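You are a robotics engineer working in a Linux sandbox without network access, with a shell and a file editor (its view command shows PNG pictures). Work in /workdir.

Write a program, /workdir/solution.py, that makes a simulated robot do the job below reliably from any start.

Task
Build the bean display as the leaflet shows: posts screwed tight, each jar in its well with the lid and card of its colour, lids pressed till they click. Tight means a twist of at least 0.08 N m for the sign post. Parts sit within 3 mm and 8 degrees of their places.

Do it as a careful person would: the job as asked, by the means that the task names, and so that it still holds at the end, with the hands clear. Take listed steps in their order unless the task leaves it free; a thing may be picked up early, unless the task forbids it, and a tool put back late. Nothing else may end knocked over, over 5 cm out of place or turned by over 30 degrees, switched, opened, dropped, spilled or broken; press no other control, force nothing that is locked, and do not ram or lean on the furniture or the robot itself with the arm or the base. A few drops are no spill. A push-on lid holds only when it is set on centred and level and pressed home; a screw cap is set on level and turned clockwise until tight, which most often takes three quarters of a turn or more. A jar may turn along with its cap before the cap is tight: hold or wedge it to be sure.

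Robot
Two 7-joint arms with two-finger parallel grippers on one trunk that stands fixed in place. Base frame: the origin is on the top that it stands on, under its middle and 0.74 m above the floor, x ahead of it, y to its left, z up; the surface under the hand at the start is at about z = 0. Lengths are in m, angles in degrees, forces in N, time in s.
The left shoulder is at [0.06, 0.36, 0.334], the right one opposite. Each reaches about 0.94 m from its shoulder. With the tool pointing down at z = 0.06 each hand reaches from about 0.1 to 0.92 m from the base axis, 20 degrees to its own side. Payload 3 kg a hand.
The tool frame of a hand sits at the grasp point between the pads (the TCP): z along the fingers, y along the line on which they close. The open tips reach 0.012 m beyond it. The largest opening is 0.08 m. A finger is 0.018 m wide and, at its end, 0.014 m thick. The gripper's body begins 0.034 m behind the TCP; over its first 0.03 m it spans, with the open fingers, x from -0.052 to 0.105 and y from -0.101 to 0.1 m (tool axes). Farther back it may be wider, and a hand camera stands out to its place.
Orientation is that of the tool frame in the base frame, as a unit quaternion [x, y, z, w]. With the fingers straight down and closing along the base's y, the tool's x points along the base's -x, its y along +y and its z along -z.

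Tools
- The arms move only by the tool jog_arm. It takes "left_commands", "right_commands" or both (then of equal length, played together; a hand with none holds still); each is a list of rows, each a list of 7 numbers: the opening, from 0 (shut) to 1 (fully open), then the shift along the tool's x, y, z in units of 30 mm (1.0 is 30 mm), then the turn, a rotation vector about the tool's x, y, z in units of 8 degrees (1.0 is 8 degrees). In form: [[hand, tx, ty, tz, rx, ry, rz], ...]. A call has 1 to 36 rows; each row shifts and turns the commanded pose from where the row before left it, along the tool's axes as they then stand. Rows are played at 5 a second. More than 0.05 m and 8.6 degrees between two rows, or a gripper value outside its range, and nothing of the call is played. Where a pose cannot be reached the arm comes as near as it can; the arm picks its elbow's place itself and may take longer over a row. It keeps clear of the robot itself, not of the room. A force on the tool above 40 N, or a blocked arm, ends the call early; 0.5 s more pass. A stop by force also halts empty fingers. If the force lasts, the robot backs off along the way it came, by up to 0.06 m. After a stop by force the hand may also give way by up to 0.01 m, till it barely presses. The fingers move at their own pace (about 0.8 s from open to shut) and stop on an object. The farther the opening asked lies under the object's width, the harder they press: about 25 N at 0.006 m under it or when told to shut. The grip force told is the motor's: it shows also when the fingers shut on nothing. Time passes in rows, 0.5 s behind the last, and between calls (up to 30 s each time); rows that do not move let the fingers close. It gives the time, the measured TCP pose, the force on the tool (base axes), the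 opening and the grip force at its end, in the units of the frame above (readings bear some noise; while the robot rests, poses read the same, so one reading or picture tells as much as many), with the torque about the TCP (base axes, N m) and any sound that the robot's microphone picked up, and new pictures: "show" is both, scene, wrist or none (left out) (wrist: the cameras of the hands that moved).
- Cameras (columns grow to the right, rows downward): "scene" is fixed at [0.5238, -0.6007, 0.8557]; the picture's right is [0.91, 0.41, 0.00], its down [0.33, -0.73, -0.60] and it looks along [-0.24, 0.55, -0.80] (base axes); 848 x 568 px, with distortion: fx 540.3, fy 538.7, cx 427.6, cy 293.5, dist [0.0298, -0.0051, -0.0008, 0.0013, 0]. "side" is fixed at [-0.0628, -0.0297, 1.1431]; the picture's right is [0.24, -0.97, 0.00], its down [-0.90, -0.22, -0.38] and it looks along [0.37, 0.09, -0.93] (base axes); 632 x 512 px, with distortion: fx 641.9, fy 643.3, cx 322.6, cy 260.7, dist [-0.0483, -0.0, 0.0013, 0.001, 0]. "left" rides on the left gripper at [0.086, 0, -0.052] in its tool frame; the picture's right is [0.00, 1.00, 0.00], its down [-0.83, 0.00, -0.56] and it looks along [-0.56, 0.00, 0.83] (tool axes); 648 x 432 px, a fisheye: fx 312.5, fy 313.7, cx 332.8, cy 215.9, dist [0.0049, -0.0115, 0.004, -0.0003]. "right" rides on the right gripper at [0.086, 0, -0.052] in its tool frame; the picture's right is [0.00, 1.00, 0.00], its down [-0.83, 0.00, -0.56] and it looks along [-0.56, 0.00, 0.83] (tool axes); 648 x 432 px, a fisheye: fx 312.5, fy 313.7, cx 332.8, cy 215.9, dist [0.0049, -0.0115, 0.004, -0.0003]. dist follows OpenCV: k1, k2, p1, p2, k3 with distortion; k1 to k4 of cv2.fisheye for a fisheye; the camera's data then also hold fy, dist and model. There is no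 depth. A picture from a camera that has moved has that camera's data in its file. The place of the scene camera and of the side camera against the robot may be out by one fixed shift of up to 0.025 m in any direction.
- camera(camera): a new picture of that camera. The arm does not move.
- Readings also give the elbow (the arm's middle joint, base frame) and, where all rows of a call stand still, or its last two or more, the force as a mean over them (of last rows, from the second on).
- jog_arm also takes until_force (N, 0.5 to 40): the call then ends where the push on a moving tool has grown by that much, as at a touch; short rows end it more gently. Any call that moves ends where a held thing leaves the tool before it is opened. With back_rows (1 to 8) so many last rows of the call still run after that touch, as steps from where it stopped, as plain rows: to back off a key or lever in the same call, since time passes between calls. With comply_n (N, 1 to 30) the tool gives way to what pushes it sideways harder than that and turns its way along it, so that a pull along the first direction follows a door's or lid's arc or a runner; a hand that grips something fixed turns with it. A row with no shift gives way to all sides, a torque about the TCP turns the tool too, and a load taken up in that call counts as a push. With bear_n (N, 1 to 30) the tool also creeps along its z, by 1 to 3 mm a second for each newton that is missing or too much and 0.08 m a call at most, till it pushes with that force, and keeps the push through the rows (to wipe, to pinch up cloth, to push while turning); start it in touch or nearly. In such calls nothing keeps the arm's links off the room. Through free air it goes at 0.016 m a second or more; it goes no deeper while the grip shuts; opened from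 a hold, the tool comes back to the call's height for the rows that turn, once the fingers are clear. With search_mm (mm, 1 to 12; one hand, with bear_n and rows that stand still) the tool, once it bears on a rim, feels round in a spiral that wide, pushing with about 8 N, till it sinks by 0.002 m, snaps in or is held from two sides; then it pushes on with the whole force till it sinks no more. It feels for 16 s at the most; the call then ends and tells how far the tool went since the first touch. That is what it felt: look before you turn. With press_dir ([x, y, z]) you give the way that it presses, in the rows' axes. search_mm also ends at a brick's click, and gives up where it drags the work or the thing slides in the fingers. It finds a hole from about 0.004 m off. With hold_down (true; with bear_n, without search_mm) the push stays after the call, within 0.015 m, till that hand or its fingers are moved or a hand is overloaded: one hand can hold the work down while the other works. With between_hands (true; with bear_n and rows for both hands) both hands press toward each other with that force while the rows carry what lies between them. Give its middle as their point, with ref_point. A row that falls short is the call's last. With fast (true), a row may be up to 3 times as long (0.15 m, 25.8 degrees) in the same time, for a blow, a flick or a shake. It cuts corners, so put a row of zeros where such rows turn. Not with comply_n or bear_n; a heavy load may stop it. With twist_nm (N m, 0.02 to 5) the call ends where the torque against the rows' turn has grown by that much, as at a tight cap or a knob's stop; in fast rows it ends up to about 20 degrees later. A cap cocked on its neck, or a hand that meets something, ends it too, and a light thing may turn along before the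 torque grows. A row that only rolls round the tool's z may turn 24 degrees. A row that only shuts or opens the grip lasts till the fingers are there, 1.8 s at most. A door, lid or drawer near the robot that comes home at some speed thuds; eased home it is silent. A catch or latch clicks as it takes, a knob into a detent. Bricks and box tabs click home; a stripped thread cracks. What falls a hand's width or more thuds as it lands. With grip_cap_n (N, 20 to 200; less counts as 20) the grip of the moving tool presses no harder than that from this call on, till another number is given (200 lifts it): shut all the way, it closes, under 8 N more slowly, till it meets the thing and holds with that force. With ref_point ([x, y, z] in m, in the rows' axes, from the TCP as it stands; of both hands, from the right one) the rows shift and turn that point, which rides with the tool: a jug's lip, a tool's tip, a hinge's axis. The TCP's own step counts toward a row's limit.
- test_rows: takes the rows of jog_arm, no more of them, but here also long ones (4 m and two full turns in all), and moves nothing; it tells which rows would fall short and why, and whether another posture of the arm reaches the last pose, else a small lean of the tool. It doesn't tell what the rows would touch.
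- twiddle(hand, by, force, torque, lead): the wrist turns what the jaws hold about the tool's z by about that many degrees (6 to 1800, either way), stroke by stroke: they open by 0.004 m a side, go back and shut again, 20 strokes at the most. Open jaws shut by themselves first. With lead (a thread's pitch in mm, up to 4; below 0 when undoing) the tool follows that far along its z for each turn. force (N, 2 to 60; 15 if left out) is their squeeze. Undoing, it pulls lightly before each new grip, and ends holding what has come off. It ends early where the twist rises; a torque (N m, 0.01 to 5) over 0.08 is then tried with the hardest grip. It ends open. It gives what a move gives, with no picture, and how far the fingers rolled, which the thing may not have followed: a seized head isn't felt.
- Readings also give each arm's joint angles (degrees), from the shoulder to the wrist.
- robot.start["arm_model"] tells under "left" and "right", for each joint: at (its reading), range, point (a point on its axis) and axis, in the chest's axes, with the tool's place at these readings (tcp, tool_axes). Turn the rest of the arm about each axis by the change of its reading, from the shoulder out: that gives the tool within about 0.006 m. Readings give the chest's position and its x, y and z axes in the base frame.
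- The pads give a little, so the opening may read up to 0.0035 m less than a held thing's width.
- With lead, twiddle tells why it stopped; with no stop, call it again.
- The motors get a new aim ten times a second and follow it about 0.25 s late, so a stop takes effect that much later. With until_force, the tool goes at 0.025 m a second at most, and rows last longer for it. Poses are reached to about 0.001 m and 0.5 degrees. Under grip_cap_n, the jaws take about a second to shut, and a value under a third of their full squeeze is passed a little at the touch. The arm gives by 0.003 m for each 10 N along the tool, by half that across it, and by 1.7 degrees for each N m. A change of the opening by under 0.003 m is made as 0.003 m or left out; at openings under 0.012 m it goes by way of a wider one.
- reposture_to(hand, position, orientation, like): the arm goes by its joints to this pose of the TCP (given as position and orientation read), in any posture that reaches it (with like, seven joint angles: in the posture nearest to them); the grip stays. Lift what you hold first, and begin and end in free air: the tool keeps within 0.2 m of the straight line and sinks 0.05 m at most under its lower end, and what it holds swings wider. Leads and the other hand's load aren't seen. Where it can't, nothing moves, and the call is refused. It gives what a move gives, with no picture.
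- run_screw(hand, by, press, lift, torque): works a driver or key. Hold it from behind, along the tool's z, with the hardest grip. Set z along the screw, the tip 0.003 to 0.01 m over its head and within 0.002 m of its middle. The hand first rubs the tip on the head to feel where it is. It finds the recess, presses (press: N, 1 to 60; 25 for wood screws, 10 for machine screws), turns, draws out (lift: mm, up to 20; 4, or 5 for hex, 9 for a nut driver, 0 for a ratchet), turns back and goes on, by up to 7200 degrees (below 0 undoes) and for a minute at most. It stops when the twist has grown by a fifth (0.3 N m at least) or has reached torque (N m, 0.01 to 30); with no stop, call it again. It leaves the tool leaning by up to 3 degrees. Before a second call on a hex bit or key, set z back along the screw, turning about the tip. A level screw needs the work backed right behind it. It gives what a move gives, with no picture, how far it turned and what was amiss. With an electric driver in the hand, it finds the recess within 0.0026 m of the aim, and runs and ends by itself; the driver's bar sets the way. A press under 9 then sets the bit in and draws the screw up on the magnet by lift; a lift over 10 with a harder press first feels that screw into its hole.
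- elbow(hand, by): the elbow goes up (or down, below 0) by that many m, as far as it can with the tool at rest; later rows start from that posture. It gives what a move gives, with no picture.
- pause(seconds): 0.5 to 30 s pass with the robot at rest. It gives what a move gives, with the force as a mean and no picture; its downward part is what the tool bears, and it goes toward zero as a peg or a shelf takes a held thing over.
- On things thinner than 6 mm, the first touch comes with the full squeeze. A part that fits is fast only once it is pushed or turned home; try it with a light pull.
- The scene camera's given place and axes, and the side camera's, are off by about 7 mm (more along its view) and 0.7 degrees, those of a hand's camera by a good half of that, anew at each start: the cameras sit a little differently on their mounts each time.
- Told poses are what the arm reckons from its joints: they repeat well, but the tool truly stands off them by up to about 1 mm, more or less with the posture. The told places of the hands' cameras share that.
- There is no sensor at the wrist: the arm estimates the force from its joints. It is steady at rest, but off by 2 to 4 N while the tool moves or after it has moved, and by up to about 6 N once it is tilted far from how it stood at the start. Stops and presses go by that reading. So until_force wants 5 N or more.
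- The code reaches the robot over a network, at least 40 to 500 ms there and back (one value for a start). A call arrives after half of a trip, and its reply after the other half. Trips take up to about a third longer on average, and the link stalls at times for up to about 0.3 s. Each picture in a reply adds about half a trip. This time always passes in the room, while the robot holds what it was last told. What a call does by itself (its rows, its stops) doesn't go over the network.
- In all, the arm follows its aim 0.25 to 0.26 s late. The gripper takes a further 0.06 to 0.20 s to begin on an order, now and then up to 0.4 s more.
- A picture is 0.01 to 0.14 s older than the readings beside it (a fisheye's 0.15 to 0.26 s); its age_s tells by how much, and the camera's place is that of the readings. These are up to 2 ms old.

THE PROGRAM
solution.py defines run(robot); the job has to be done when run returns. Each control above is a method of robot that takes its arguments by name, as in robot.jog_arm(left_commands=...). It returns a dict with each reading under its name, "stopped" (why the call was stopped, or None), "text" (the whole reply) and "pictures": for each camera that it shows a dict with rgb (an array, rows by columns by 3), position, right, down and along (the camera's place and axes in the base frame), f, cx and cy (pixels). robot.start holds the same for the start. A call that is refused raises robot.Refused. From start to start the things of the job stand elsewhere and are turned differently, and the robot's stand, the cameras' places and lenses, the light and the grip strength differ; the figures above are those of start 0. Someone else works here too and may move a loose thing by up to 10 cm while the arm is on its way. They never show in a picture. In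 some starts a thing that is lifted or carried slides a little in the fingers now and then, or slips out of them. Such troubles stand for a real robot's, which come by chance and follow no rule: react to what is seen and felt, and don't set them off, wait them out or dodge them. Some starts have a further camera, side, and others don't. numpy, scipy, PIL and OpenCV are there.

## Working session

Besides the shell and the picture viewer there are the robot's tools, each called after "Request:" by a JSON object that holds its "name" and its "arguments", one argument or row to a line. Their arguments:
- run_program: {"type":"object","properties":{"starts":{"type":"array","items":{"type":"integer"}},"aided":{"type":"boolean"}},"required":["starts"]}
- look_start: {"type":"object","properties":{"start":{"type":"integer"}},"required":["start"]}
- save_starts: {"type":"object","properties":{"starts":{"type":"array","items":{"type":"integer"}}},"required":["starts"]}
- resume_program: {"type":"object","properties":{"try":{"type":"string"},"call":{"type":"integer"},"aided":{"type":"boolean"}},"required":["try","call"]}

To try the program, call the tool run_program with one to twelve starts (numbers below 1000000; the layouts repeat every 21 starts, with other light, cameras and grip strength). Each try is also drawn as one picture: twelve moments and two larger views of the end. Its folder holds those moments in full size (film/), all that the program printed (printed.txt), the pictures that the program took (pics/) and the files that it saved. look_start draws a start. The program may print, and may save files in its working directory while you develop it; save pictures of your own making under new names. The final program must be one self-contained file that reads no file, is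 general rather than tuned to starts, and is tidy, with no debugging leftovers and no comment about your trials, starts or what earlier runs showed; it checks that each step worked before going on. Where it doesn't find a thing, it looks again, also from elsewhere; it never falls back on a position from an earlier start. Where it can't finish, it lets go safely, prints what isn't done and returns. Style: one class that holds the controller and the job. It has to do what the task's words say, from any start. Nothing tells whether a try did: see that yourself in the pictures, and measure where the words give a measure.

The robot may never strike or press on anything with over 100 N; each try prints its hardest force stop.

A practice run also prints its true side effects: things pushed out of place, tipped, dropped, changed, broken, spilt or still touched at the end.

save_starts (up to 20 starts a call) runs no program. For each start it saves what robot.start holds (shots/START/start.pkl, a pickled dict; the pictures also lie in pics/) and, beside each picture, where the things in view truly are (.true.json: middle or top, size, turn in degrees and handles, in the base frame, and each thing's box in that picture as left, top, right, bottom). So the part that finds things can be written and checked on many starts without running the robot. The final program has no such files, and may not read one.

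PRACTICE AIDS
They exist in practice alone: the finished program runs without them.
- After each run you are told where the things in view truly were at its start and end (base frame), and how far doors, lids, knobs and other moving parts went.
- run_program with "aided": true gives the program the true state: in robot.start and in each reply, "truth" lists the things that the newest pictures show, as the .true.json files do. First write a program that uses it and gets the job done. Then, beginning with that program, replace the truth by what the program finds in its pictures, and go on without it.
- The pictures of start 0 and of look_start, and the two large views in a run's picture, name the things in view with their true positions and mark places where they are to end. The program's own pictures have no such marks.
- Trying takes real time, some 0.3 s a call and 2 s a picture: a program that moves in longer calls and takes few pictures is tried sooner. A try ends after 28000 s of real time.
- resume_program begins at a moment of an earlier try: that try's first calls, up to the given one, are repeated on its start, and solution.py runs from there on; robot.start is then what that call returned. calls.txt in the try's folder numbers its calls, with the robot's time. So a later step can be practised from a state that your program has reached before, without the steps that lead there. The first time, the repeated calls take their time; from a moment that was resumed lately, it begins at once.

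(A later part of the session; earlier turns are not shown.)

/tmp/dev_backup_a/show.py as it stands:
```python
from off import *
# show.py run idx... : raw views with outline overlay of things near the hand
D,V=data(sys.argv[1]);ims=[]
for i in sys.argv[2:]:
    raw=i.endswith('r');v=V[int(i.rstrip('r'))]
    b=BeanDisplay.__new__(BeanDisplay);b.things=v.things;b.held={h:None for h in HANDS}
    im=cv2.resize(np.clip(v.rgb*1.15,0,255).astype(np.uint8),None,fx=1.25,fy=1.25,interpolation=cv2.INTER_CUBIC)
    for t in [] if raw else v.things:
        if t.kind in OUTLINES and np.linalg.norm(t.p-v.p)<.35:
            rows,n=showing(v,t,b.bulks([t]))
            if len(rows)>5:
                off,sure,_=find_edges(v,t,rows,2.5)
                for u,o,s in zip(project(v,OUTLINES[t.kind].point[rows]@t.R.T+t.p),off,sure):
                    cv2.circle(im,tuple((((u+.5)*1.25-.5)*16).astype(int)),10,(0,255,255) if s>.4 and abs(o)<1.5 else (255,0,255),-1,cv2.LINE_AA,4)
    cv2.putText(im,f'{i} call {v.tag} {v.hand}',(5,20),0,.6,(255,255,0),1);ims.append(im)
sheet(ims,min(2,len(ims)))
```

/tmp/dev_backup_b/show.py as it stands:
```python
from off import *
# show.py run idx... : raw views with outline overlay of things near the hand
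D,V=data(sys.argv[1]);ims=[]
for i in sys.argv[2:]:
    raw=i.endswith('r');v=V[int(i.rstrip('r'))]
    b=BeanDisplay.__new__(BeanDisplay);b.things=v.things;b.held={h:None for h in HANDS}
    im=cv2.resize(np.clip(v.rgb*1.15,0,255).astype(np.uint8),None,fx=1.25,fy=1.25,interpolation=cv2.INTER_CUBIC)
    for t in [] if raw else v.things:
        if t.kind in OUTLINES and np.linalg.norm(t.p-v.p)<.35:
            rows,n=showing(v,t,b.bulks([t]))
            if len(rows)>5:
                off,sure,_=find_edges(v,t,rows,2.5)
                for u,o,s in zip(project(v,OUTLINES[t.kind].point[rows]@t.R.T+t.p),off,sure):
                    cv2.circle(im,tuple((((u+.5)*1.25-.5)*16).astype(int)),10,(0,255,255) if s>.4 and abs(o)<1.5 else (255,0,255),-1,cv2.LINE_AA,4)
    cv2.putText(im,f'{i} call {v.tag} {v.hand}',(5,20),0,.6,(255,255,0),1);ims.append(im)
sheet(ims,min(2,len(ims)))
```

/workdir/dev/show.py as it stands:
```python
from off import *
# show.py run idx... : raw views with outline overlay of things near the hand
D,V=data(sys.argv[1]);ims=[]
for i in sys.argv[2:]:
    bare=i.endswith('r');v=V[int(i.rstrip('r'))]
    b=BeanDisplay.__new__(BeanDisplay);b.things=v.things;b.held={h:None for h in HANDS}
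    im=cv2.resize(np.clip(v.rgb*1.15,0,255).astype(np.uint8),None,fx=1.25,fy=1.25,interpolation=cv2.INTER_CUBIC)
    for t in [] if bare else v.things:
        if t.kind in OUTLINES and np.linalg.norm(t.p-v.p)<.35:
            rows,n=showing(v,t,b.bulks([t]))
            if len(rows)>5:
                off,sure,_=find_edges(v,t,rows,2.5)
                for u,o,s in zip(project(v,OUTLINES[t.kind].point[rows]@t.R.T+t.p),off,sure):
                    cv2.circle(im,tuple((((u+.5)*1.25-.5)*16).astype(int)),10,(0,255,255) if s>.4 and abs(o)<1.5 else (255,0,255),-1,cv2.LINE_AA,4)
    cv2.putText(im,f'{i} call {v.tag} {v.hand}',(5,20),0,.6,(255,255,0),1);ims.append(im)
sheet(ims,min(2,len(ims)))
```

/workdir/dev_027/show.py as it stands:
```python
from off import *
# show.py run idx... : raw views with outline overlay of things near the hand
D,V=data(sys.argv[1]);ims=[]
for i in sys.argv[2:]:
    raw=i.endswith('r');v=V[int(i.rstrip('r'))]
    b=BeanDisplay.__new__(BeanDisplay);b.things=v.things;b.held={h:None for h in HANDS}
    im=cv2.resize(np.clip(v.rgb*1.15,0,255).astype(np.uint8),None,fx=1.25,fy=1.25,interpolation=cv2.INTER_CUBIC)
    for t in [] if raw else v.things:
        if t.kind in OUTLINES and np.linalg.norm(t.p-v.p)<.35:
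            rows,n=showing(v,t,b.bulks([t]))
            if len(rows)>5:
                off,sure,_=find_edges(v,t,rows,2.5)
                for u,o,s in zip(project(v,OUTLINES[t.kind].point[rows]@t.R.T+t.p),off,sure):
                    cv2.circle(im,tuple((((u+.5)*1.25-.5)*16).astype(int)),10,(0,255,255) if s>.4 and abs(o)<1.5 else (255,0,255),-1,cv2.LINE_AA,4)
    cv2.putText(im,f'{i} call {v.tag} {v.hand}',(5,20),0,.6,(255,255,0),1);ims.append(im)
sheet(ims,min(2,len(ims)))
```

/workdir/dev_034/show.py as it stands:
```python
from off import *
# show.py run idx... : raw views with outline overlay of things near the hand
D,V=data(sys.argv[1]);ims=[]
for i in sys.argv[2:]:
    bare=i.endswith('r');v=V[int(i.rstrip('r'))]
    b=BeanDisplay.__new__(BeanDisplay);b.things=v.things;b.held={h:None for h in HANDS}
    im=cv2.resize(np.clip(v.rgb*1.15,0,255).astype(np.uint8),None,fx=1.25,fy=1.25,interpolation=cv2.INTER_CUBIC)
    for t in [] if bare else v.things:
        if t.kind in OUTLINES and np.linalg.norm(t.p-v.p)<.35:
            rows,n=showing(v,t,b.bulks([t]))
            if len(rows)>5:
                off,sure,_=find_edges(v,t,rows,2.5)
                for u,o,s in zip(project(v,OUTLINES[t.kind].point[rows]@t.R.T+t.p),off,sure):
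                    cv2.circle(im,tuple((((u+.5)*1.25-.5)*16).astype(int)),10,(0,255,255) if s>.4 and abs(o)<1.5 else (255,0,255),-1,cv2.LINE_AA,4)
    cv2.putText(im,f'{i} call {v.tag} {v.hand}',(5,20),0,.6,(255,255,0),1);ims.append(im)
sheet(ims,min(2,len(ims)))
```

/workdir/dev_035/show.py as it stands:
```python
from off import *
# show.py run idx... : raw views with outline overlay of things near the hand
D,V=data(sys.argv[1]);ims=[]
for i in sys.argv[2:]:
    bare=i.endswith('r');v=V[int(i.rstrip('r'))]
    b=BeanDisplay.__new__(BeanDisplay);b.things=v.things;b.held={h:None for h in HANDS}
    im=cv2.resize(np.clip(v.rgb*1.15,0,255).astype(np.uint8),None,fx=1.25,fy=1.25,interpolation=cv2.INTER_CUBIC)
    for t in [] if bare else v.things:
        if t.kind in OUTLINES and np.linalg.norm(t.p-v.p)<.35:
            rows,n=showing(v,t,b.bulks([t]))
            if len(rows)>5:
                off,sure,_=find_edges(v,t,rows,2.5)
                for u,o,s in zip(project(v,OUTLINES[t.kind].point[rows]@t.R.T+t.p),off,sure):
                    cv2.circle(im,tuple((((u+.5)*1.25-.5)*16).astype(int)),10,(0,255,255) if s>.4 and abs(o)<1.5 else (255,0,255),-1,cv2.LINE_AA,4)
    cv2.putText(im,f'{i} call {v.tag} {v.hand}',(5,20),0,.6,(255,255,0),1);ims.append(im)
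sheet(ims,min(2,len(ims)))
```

Request:
{"name": "resume_program", "arguments": {
  "try": "040_start13",
  "call": 68,
  "aided": true
}}

```text
start 13: the program ran to its end; ended at 687 s after 259 calls; force stops 3, the hardest at 58 N; side effects: none; picture: runs/043_start13/film.png
truly, at the start (base frame, m): house blend jar middle [0.509, 0.275, 0.031], turned -98.0 degrees; house blend card middle [0.31, -0.359, 0.028], turned -90.0 degrees; highland coffee jar middle [0.089, -0.038, 0.031], turned 169.0 degrees; highland coffee card middle [0.31, -0.279, 0.028], turned -90.0 degrees; filter coffee jar middle [0.319, 0.236, 0.031], turned -143.0 degrees; filter coffee card middle [0.366, -0.359, 0.028], turned -90.0 degrees; valley coffee jar middle [0.066, 0.187, 0.031], turned -122.0 degrees; valley coffee card middle [0.366, -0.279, 0.028], turned -90.0 degrees; brass finial middle [0.485, 0.022, 0.013], turned 95.0 degrees; brass finial middle [0.206, 0.257, 0.013], turned 137.0 degrees; header sign middle [0.387, -0.034, 0.023], turned -91.0 degrees; jar lid middle [0.491, -0.339, 0.008], turned -136.0 degrees; jar lid middle [0.451, -0.082, 0.008], turned -129.0 degrees; jar lid middle [0.217, -0.303, 0.008], turned -55.0 degrees; jar lid middle [0.277, -0.502, 0.008], turned -155.0 degrees; sign post middle [0.41, 0.268, 0.09], turned -81.0 degrees
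truly, at the end (base frame, m): house blend jar middle [0.509, 0.275, 0.031], turned -98.0 degrees; house blend card middle [0.31, -0.359, 0.028], turned -90.0 degrees; highland coffee jar middle [0.089, -0.038, 0.031], turned 169.0 degrees; highland coffee card middle [-0.014, -0.149, 0.002], turned -91.0 degrees; filter coffee jar middle [0.319, 0.236, 0.031], turned -143.0 degrees; filter coffee card middle [0.366, -0.359, 0.028], turned -90.0 degrees; valley coffee jar middle [0.066, 0.187, 0.031], turned -122.0 degrees; valley coffee card middle [0.366, -0.279, 0.028], turned -90.0 degrees; brass finial middle [0.485, 0.022, 0.013], turned 95.0 degrees; brass finial middle [0.206, 0.257, 0.013], turned 137.0 degrees; header sign middle [0.387, -0.034, 0.023], turned -91.0 degrees; jar lid middle [0.491, -0.339, 0.008], turned -136.0 degrees; jar lid middle [0.451, -0.082, 0.008], turned -129.0 degrees; jar lid middle [0.217, -0.303, 0.008], turned -55.0 degrees; jar lid middle [0.277, -0.502, 0.008], turned -155.0 degrees; sign post middle [0.41, 0.268, 0.09], turned -81.0 degrees
36 pics; 318 calls; cpu 79 clock 686.8 MB 136
```

```bash
cd /workdir && grep -v " review " runs/043_start13/log.txt | cut -c1-140 | grep -v "m0.0\|m0.1" | uniq | head -60
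```

```text
   RELOCATE green card
   FOUND [ 0.6 10.9  2. ] lean 90.0 0.0
-- ckpt 76 SHOVE from [ 143.3 -120.7    2. ] 20.0 tilt 0.0 TRUE[ 0.7 -0.3 -0. ]
  stroke left pitch 15 by [-132.5  -28.1    0. ] turn 60.0 cost 0.4 cpu 7
      #3 confirms green card m0.98 c1.00 d[ 1.2 -1.   0. ] r[-0.   -0.    0.17]
   RELOCATE green card
   FOUND [-43.2 -75.6  -0. ] lean 90.0 0.0
-- ckpt 95 SHOVE from [ 101.5 -197.3    2. ] 20.0 tilt 0.0 TRUE[ 0.5 -0.7 -0. ]
  stroke left pitch 30 by [-30.7  28.6   0. ] turn 25.0 cost 0.7 cpu 15
      #8 confirms green card m0.98 c0.71 d[0.2 0.3 0. ] r[ 0.    0.   -0.42]
   [106] SHORT left by [-0.7  1.  -3.2] [-0.05  0.1  -0.01] at [  68.9 -169.1   20. ] q [ 37.9  51.7  55.  130.8  64.4 -18.3  60.8] | []
      #9 confirms green card m0.98 c0.71 d[-0.6  0.6  0. ] r[ 0.    0.   -1.22]
-- ckpt 109 SHOVE from [  71.8 -168.1    2. ] 44.0 tilt 0.0 TRUE[ 0.2  0.1 -0. ]
  stroke right pitch 30 by [-101.6   20.4    0. ] turn -0.0 cost 2.5 cpu 18
   [115] REFUSED reposture_to right [-38.  66.  78. 169. -66.  73.  69.] [ 0.07 -0.17  0.08]
   [116] REFUSED reposture_to right [-38.  66.  78. 169. -66.  73.  69.] [ 0.07 -0.17  0.08]
   [116] REFUSED reposture_to right [-40.  68.  90. 168. -56.  78.  69.] [ 0.07 -0.16  0.12]
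   [116] REFUSED reposture_to right [-38.  66.  78. 169. -66.  73.  69.] [ 0.07 -0.17  0.08]
   [116] REFUSED reposture_to right [-40.  68.  90. 168. -56.  78.  69.] [ 0.07 -0.16  0.12]
   [116] REFUSED reposture_to right [-41.  69.  95. 167. -50.  81.  69.] [ 0.08 -0.15  0.15]
   [116] REFUSED reposture_to right [-38.  66.  78. 169. -66.  73.  69.] [ 0.07 -0.17  0.08]
   [116] REFUSED reposture_to right [-40.  68.  90. 168. -56.  78.  69.] [ 0.07 -0.16  0.12]
   [116] REFUSED reposture_to right [-41.  69.  95. 167. -50.  81.  69.] [ 0.08 -0.15  0.15]
   TRAVEL FAILED right () [-38.  66.  78. 169. -66.  73.  69.] from [-42.  70. 101. 167. -45.  84.  69.] mate [-19. -35.  -0.  95.  -0.  85.
-- ckpt 116 SHOVE from [  71.8 -168.1    2. ] 44.0 tilt 0.0 TRUE[ 0.2  0.1 -0. ]
  stroke left pitch 15 by [-31.6  20.4   0. ] turn -0.0 cost 1.1 cpu 21
      #10 confirms green card m1.00 c0.96 d[1.2 0.2 0. ] r[-0.   -0.    0.91]
   [132] SHORT left by [-0.4  0.9 -3.1] [0. 0. 0.] at [  39.3 -149.7   18.7] q [  47.9   39.3   31.5  133.1  -61.1    7.5 -177.9] | []
      #11 confirms green card m1.00 c0.96 d[-1.  1.  0.] r[-0.   -0.    0.23]
-- ckpt 135 SHOVE from [  40.6 -147.1    2. ] 45.0 tilt 0.0 TRUE[-0.6 -0.9 -0. ]
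  stroke left pitch 15 by [-30.5  -0.6   0. ] turn -0.0 cost 1.0 cpu 25
      #12 confirms green card m0.89 c1.00 d[-1.6  0.3  0. ] r[ 0.    0.   -0.57]
   [146] SHORT left by [-1.6  1.1 -3.1] [ 0.51  0.01 -0.04] at [   7.9 -149.8   19.1] q [  46.    45.4   44.3  122.8  -34.6   40.6 -115.7] |
      #13 confirms green card m0.89 c1.00 d[-0.1  1.2  0. ] r[-0.   -0.    0.03]
-- ckpt 149 SHOVE from [  10.9 -147.8    2. ] 44.0 tilt 0.0 TRUE[ 0.1 -1.2 -0. ]
  stroke right pitch 15 by [-40.7   0.    0. ] turn 25.0 cost 3.5 cpu 26
      #14 confirms green card m1.00 c0.96 d[-0.1 -0.5  0. ] r[-0.  -0.   0.4]
      #15 confirms green card m0.94 c0.95 d[-0.6  0.8  0. ] r[ 0.    0.   -1.77]
-- ckpt 169 SHOVE from [ -30.  -145.8    2. ] 68.0 tilt 0.0 TRUE[ 2.  -0.2 -0. ]
  stroke right pitch 15 by [49.1  8.8  0. ] turn 25.0 cost 2.9 cpu 32
      #16 confirms green card m1.00 c0.98 d[1.2 0.5 0. ] r[ 0.    0.   -0.53]
   [176] jog_arm right stopped in row 5 (right hand): the force on the tool passed its limit at 58 N (the readings are from after the stop) 
      #17 confirms green card m1.00 c0.96 d[-2.4  0.6  0. ] r[ 0.    0.   -0.84]
-- ckpt 180 SHOVE from [ -13.3 -141.6    2. ] 76.0 tilt 0.0 TRUE[ 0.3 -0.4 -0. ]
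  stroke right pitch 15 by [32.   4.7  0. ] turn 25.0 cost 7.2 cpu 33
      #18 confirms green card m1.00 c0.96 d[0.4 0.1 0. ] r[-0.   -0.    0.09]
      #19 confirms green card m1.00 c0.95 d[-1.5 -0.6  0. ] r[-0.   0.  -0.8]
-- ckpt 191 SHOVE from [  15.3 -137.6    2. ] 100.0 tilt 0.0 TRUE[ 0.7 -0.4 -0. ]
  stroke left pitch 15 by [-27.8  -9.3   0. ] turn -0.0 cost 2.0 cpu 34
      #20 confirms green card m0.92 c1.00 d[-1.4  0.   0. ] r[-0.    0.   -0.09]
   [207] SHORT left by [-1.1  1.6 -3.1] [ 0.38  0.12 -0.48] at [ -12.2 -148.5   19.1] q [  47.4   46.1   45.   122.6  -35.2   40.7 -113.7] |
      #21 confirms green card m0.90 c1.00 d[-0.   1.3  0. ] r[-0.    0.   -0.07]
-- ckpt 210 SHOVE from [ -11.8 -145.4    2. ] 99.0 tilt 0.0 TRUE[ 1.8 -0.6 -0. ]
  stroke left pitch 15 by [29.3  8.6  0. ] turn -0.0 cost 2.6 cpu 38
   TRAVEL FAILED left () [ 47.  38.  49. 123. -30.  49.  46.] from [-39. -40.  -1. 135.  -0.  85.   0.] mate [-38. -20.  -1.  70.  -0.  85. 
-- ckpt 218 SHOVE from [ -11.8 -145.4    2. ] 99.0 tilt 0.0 TRUE[ 1.8 -0.6 -0. ]
  stroke right pitch 15 by [29.3  8.6  0. ] turn 25.0 cost 8.2 cpu 57
      #22 confirms green card m1.00 c0.95 d[ 1.1 -0.1  0. ] r[ 0.   -0.    0.03]
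   [231] jog_arm right stopped in row 6 (right hand): the force on the tool passed its limit at 45 N (the readings are from after the stop) 
      #23 confirms green card m0.97 c0.95 d[-4.9 -2.2  0. ] r[-0.    0.   -6.22]
```

```bash
cd /workdir && grep -v " review " runs/043_start13/log.txt | grep -v "m0.0\|m0.1\|confirms\|SHORT\|REFUSED" | uniq | tail -n +19 | sed 's/stopped in row//; s/(the readings are from after the stop)//; s/the force on the tool passed its//' | cut -c1-130; python3 dev/show.py 043_start13 16r 17r
```

```text
  stroke right pitch 15 by [49.1  8.8  0. ] turn 25.0 cost 2.9 cpu 32
   [176] jog_arm right  5 (right hand):  limit at 58 N  [ -12.4 -144.8   18.2] [-2.4  0.   1.6]
-- ckpt 180 SHOVE from [ -13.3 -141.6    2. ] 76.0 tilt 0.0 TRUE[ 0.3 -0.4 -0. ]
  stroke right pitch 15 by [32.   4.7  0. ] turn 25.0 cost 7.2 cpu 33
-- ckpt 191 SHOVE from [  15.3 -137.6    2. ] 100.0 tilt 0.0 TRUE[ 0.7 -0.4 -0. ]
  stroke left pitch 15 by [-27.8  -9.3   0. ] turn -0.0 cost 2.0 cpu 34
-- ckpt 210 SHOVE from [ -11.8 -145.4    2. ] 99.0 tilt 0.0 TRUE[ 1.8 -0.6 -0. ]
  stroke left pitch 15 by [29.3  8.6  0. ] turn -0.0 cost 2.6 cpu 38
   TRAVEL FAILED left () [ 47.  38.  49. 123. -30.  49.  46.] from [-39. -40.  -1. 135.  -0.  85.   0.] mate [-38. -20.  -1.  70. 
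-- ckpt 218 SHOVE from [ -11.8 -145.4    2. ] 99.0 tilt 0.0 TRUE[ 1.8 -0.6 -0. ]
  stroke right pitch 15 by [29.3  8.6  0. ] turn 25.0 cost 8.2 cpu 57
   [231] jog_arm right  6 (right hand):  limit at 45 N  [ -10.8 -148.    18.2] [-2.1  0.5  2.2]
-- ckpt 236 SHOVE from [  13.3 -138.     2. ] 119.0 tilt 0.0 TRUE[ 0.7 -1.  -0. ]
  stroke left pitch 15 by [-26.8  -9.2   0. ] turn -0.0 cost 2.0 cpu 63
-- ckpt 254 SHOVE from [ -11.7 -146.1    2. ] 117.0 tilt 0.0 TRUE[ 0.7 -0.9 -0. ]
  stroke right pitch 15 by [28.3  9.   0. ] turn 25.0 cost 7.9 cpu 68
-- ckpt 272 SHOVE from [   9.4 -140.6    2. ] 136.0 tilt 0.0 TRUE[ 1.6 -0.4 -0. ]
  stroke right pitch 15 by [-43.6  -7.1   0. ] turn 25.0 cost 6.2 cpu 72
-- ckpt 283 SHOVE from [ -32.1 -146.7    2. ] 159.0 tilt 0.0 TRUE[ 1.1 -0.3 -0. ]
  stroke right pitch 30 by [47.3  8.   0. ] turn 21.0 cost 2.6 cpu 73
   [292] jog_arm right  4 (right hand):  limit at 40 N  [ -27.9 -146.5   19. ] [-1.5 -1.4  2.2]
-- ckpt 297 SHOVE from [  14.2 -140.7    2. ] -180.0 tilt 0.0 TRUE[-0.2 -0.3 -0. ]
  stroke left pitch 15 by [-29.2  -9.1   0. ] turn -0.0 cost 1.9 cpu 77
SALVAGE False 0.0164 0.0158
```

View /workdir/runs/043_start13/film.png

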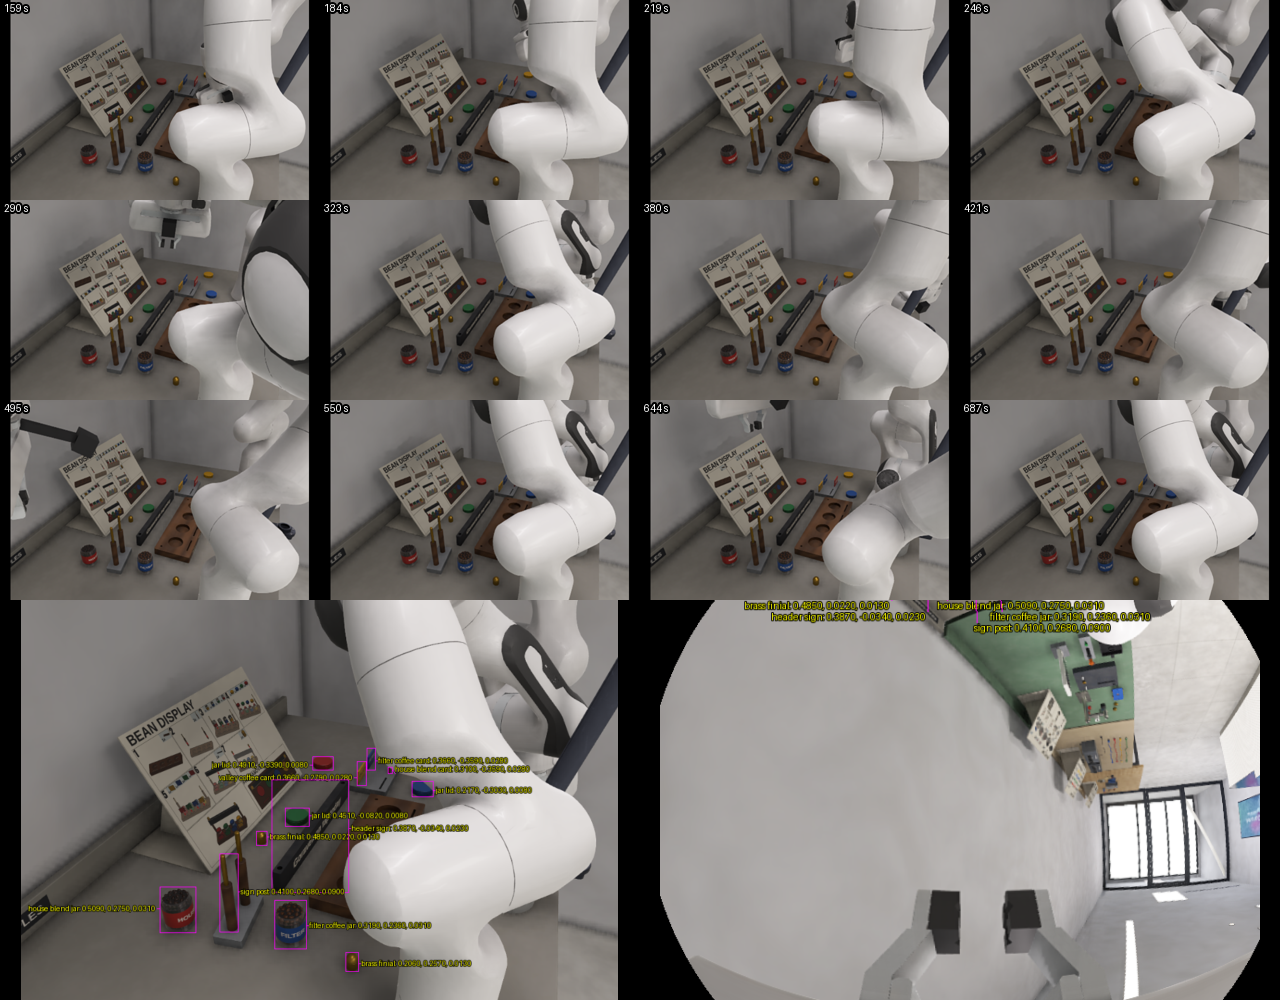

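```bash
cd /workdir && ls && wc -l dev/p*.py dev_035/p*.py solution_035.py
```

```text
__pycache__
dev
dev_027
dev_032
dev_034
dev_035
pics
runs
shots
solution.py
solution_035.py
start0
   464 dev/p1_geom.py
   479 dev/p2_vision.py
   281 dev/p3_motion.py
   182 dev/p4_look.py
    91 dev/p5_plan.py
   339 dev/p6_handle.py
   328 dev/p7_job.py
     4 dev/p9_run.py
    21 dev/plantest.py
   446 dev_035/p1_geom.py
   448 dev_035/p2_vision.py
   280 dev_035/p3_motion.py
   181 dev_035/p4_look.py
    90 dev_035/p5_plan.py
   337 dev_035/p6_handle.py
   232 dev_035/p7_job.py
     4 dev_035/p9_run.py
    21 dev_035/plantest.py
  2018 solution_035.py
  6246 total
```

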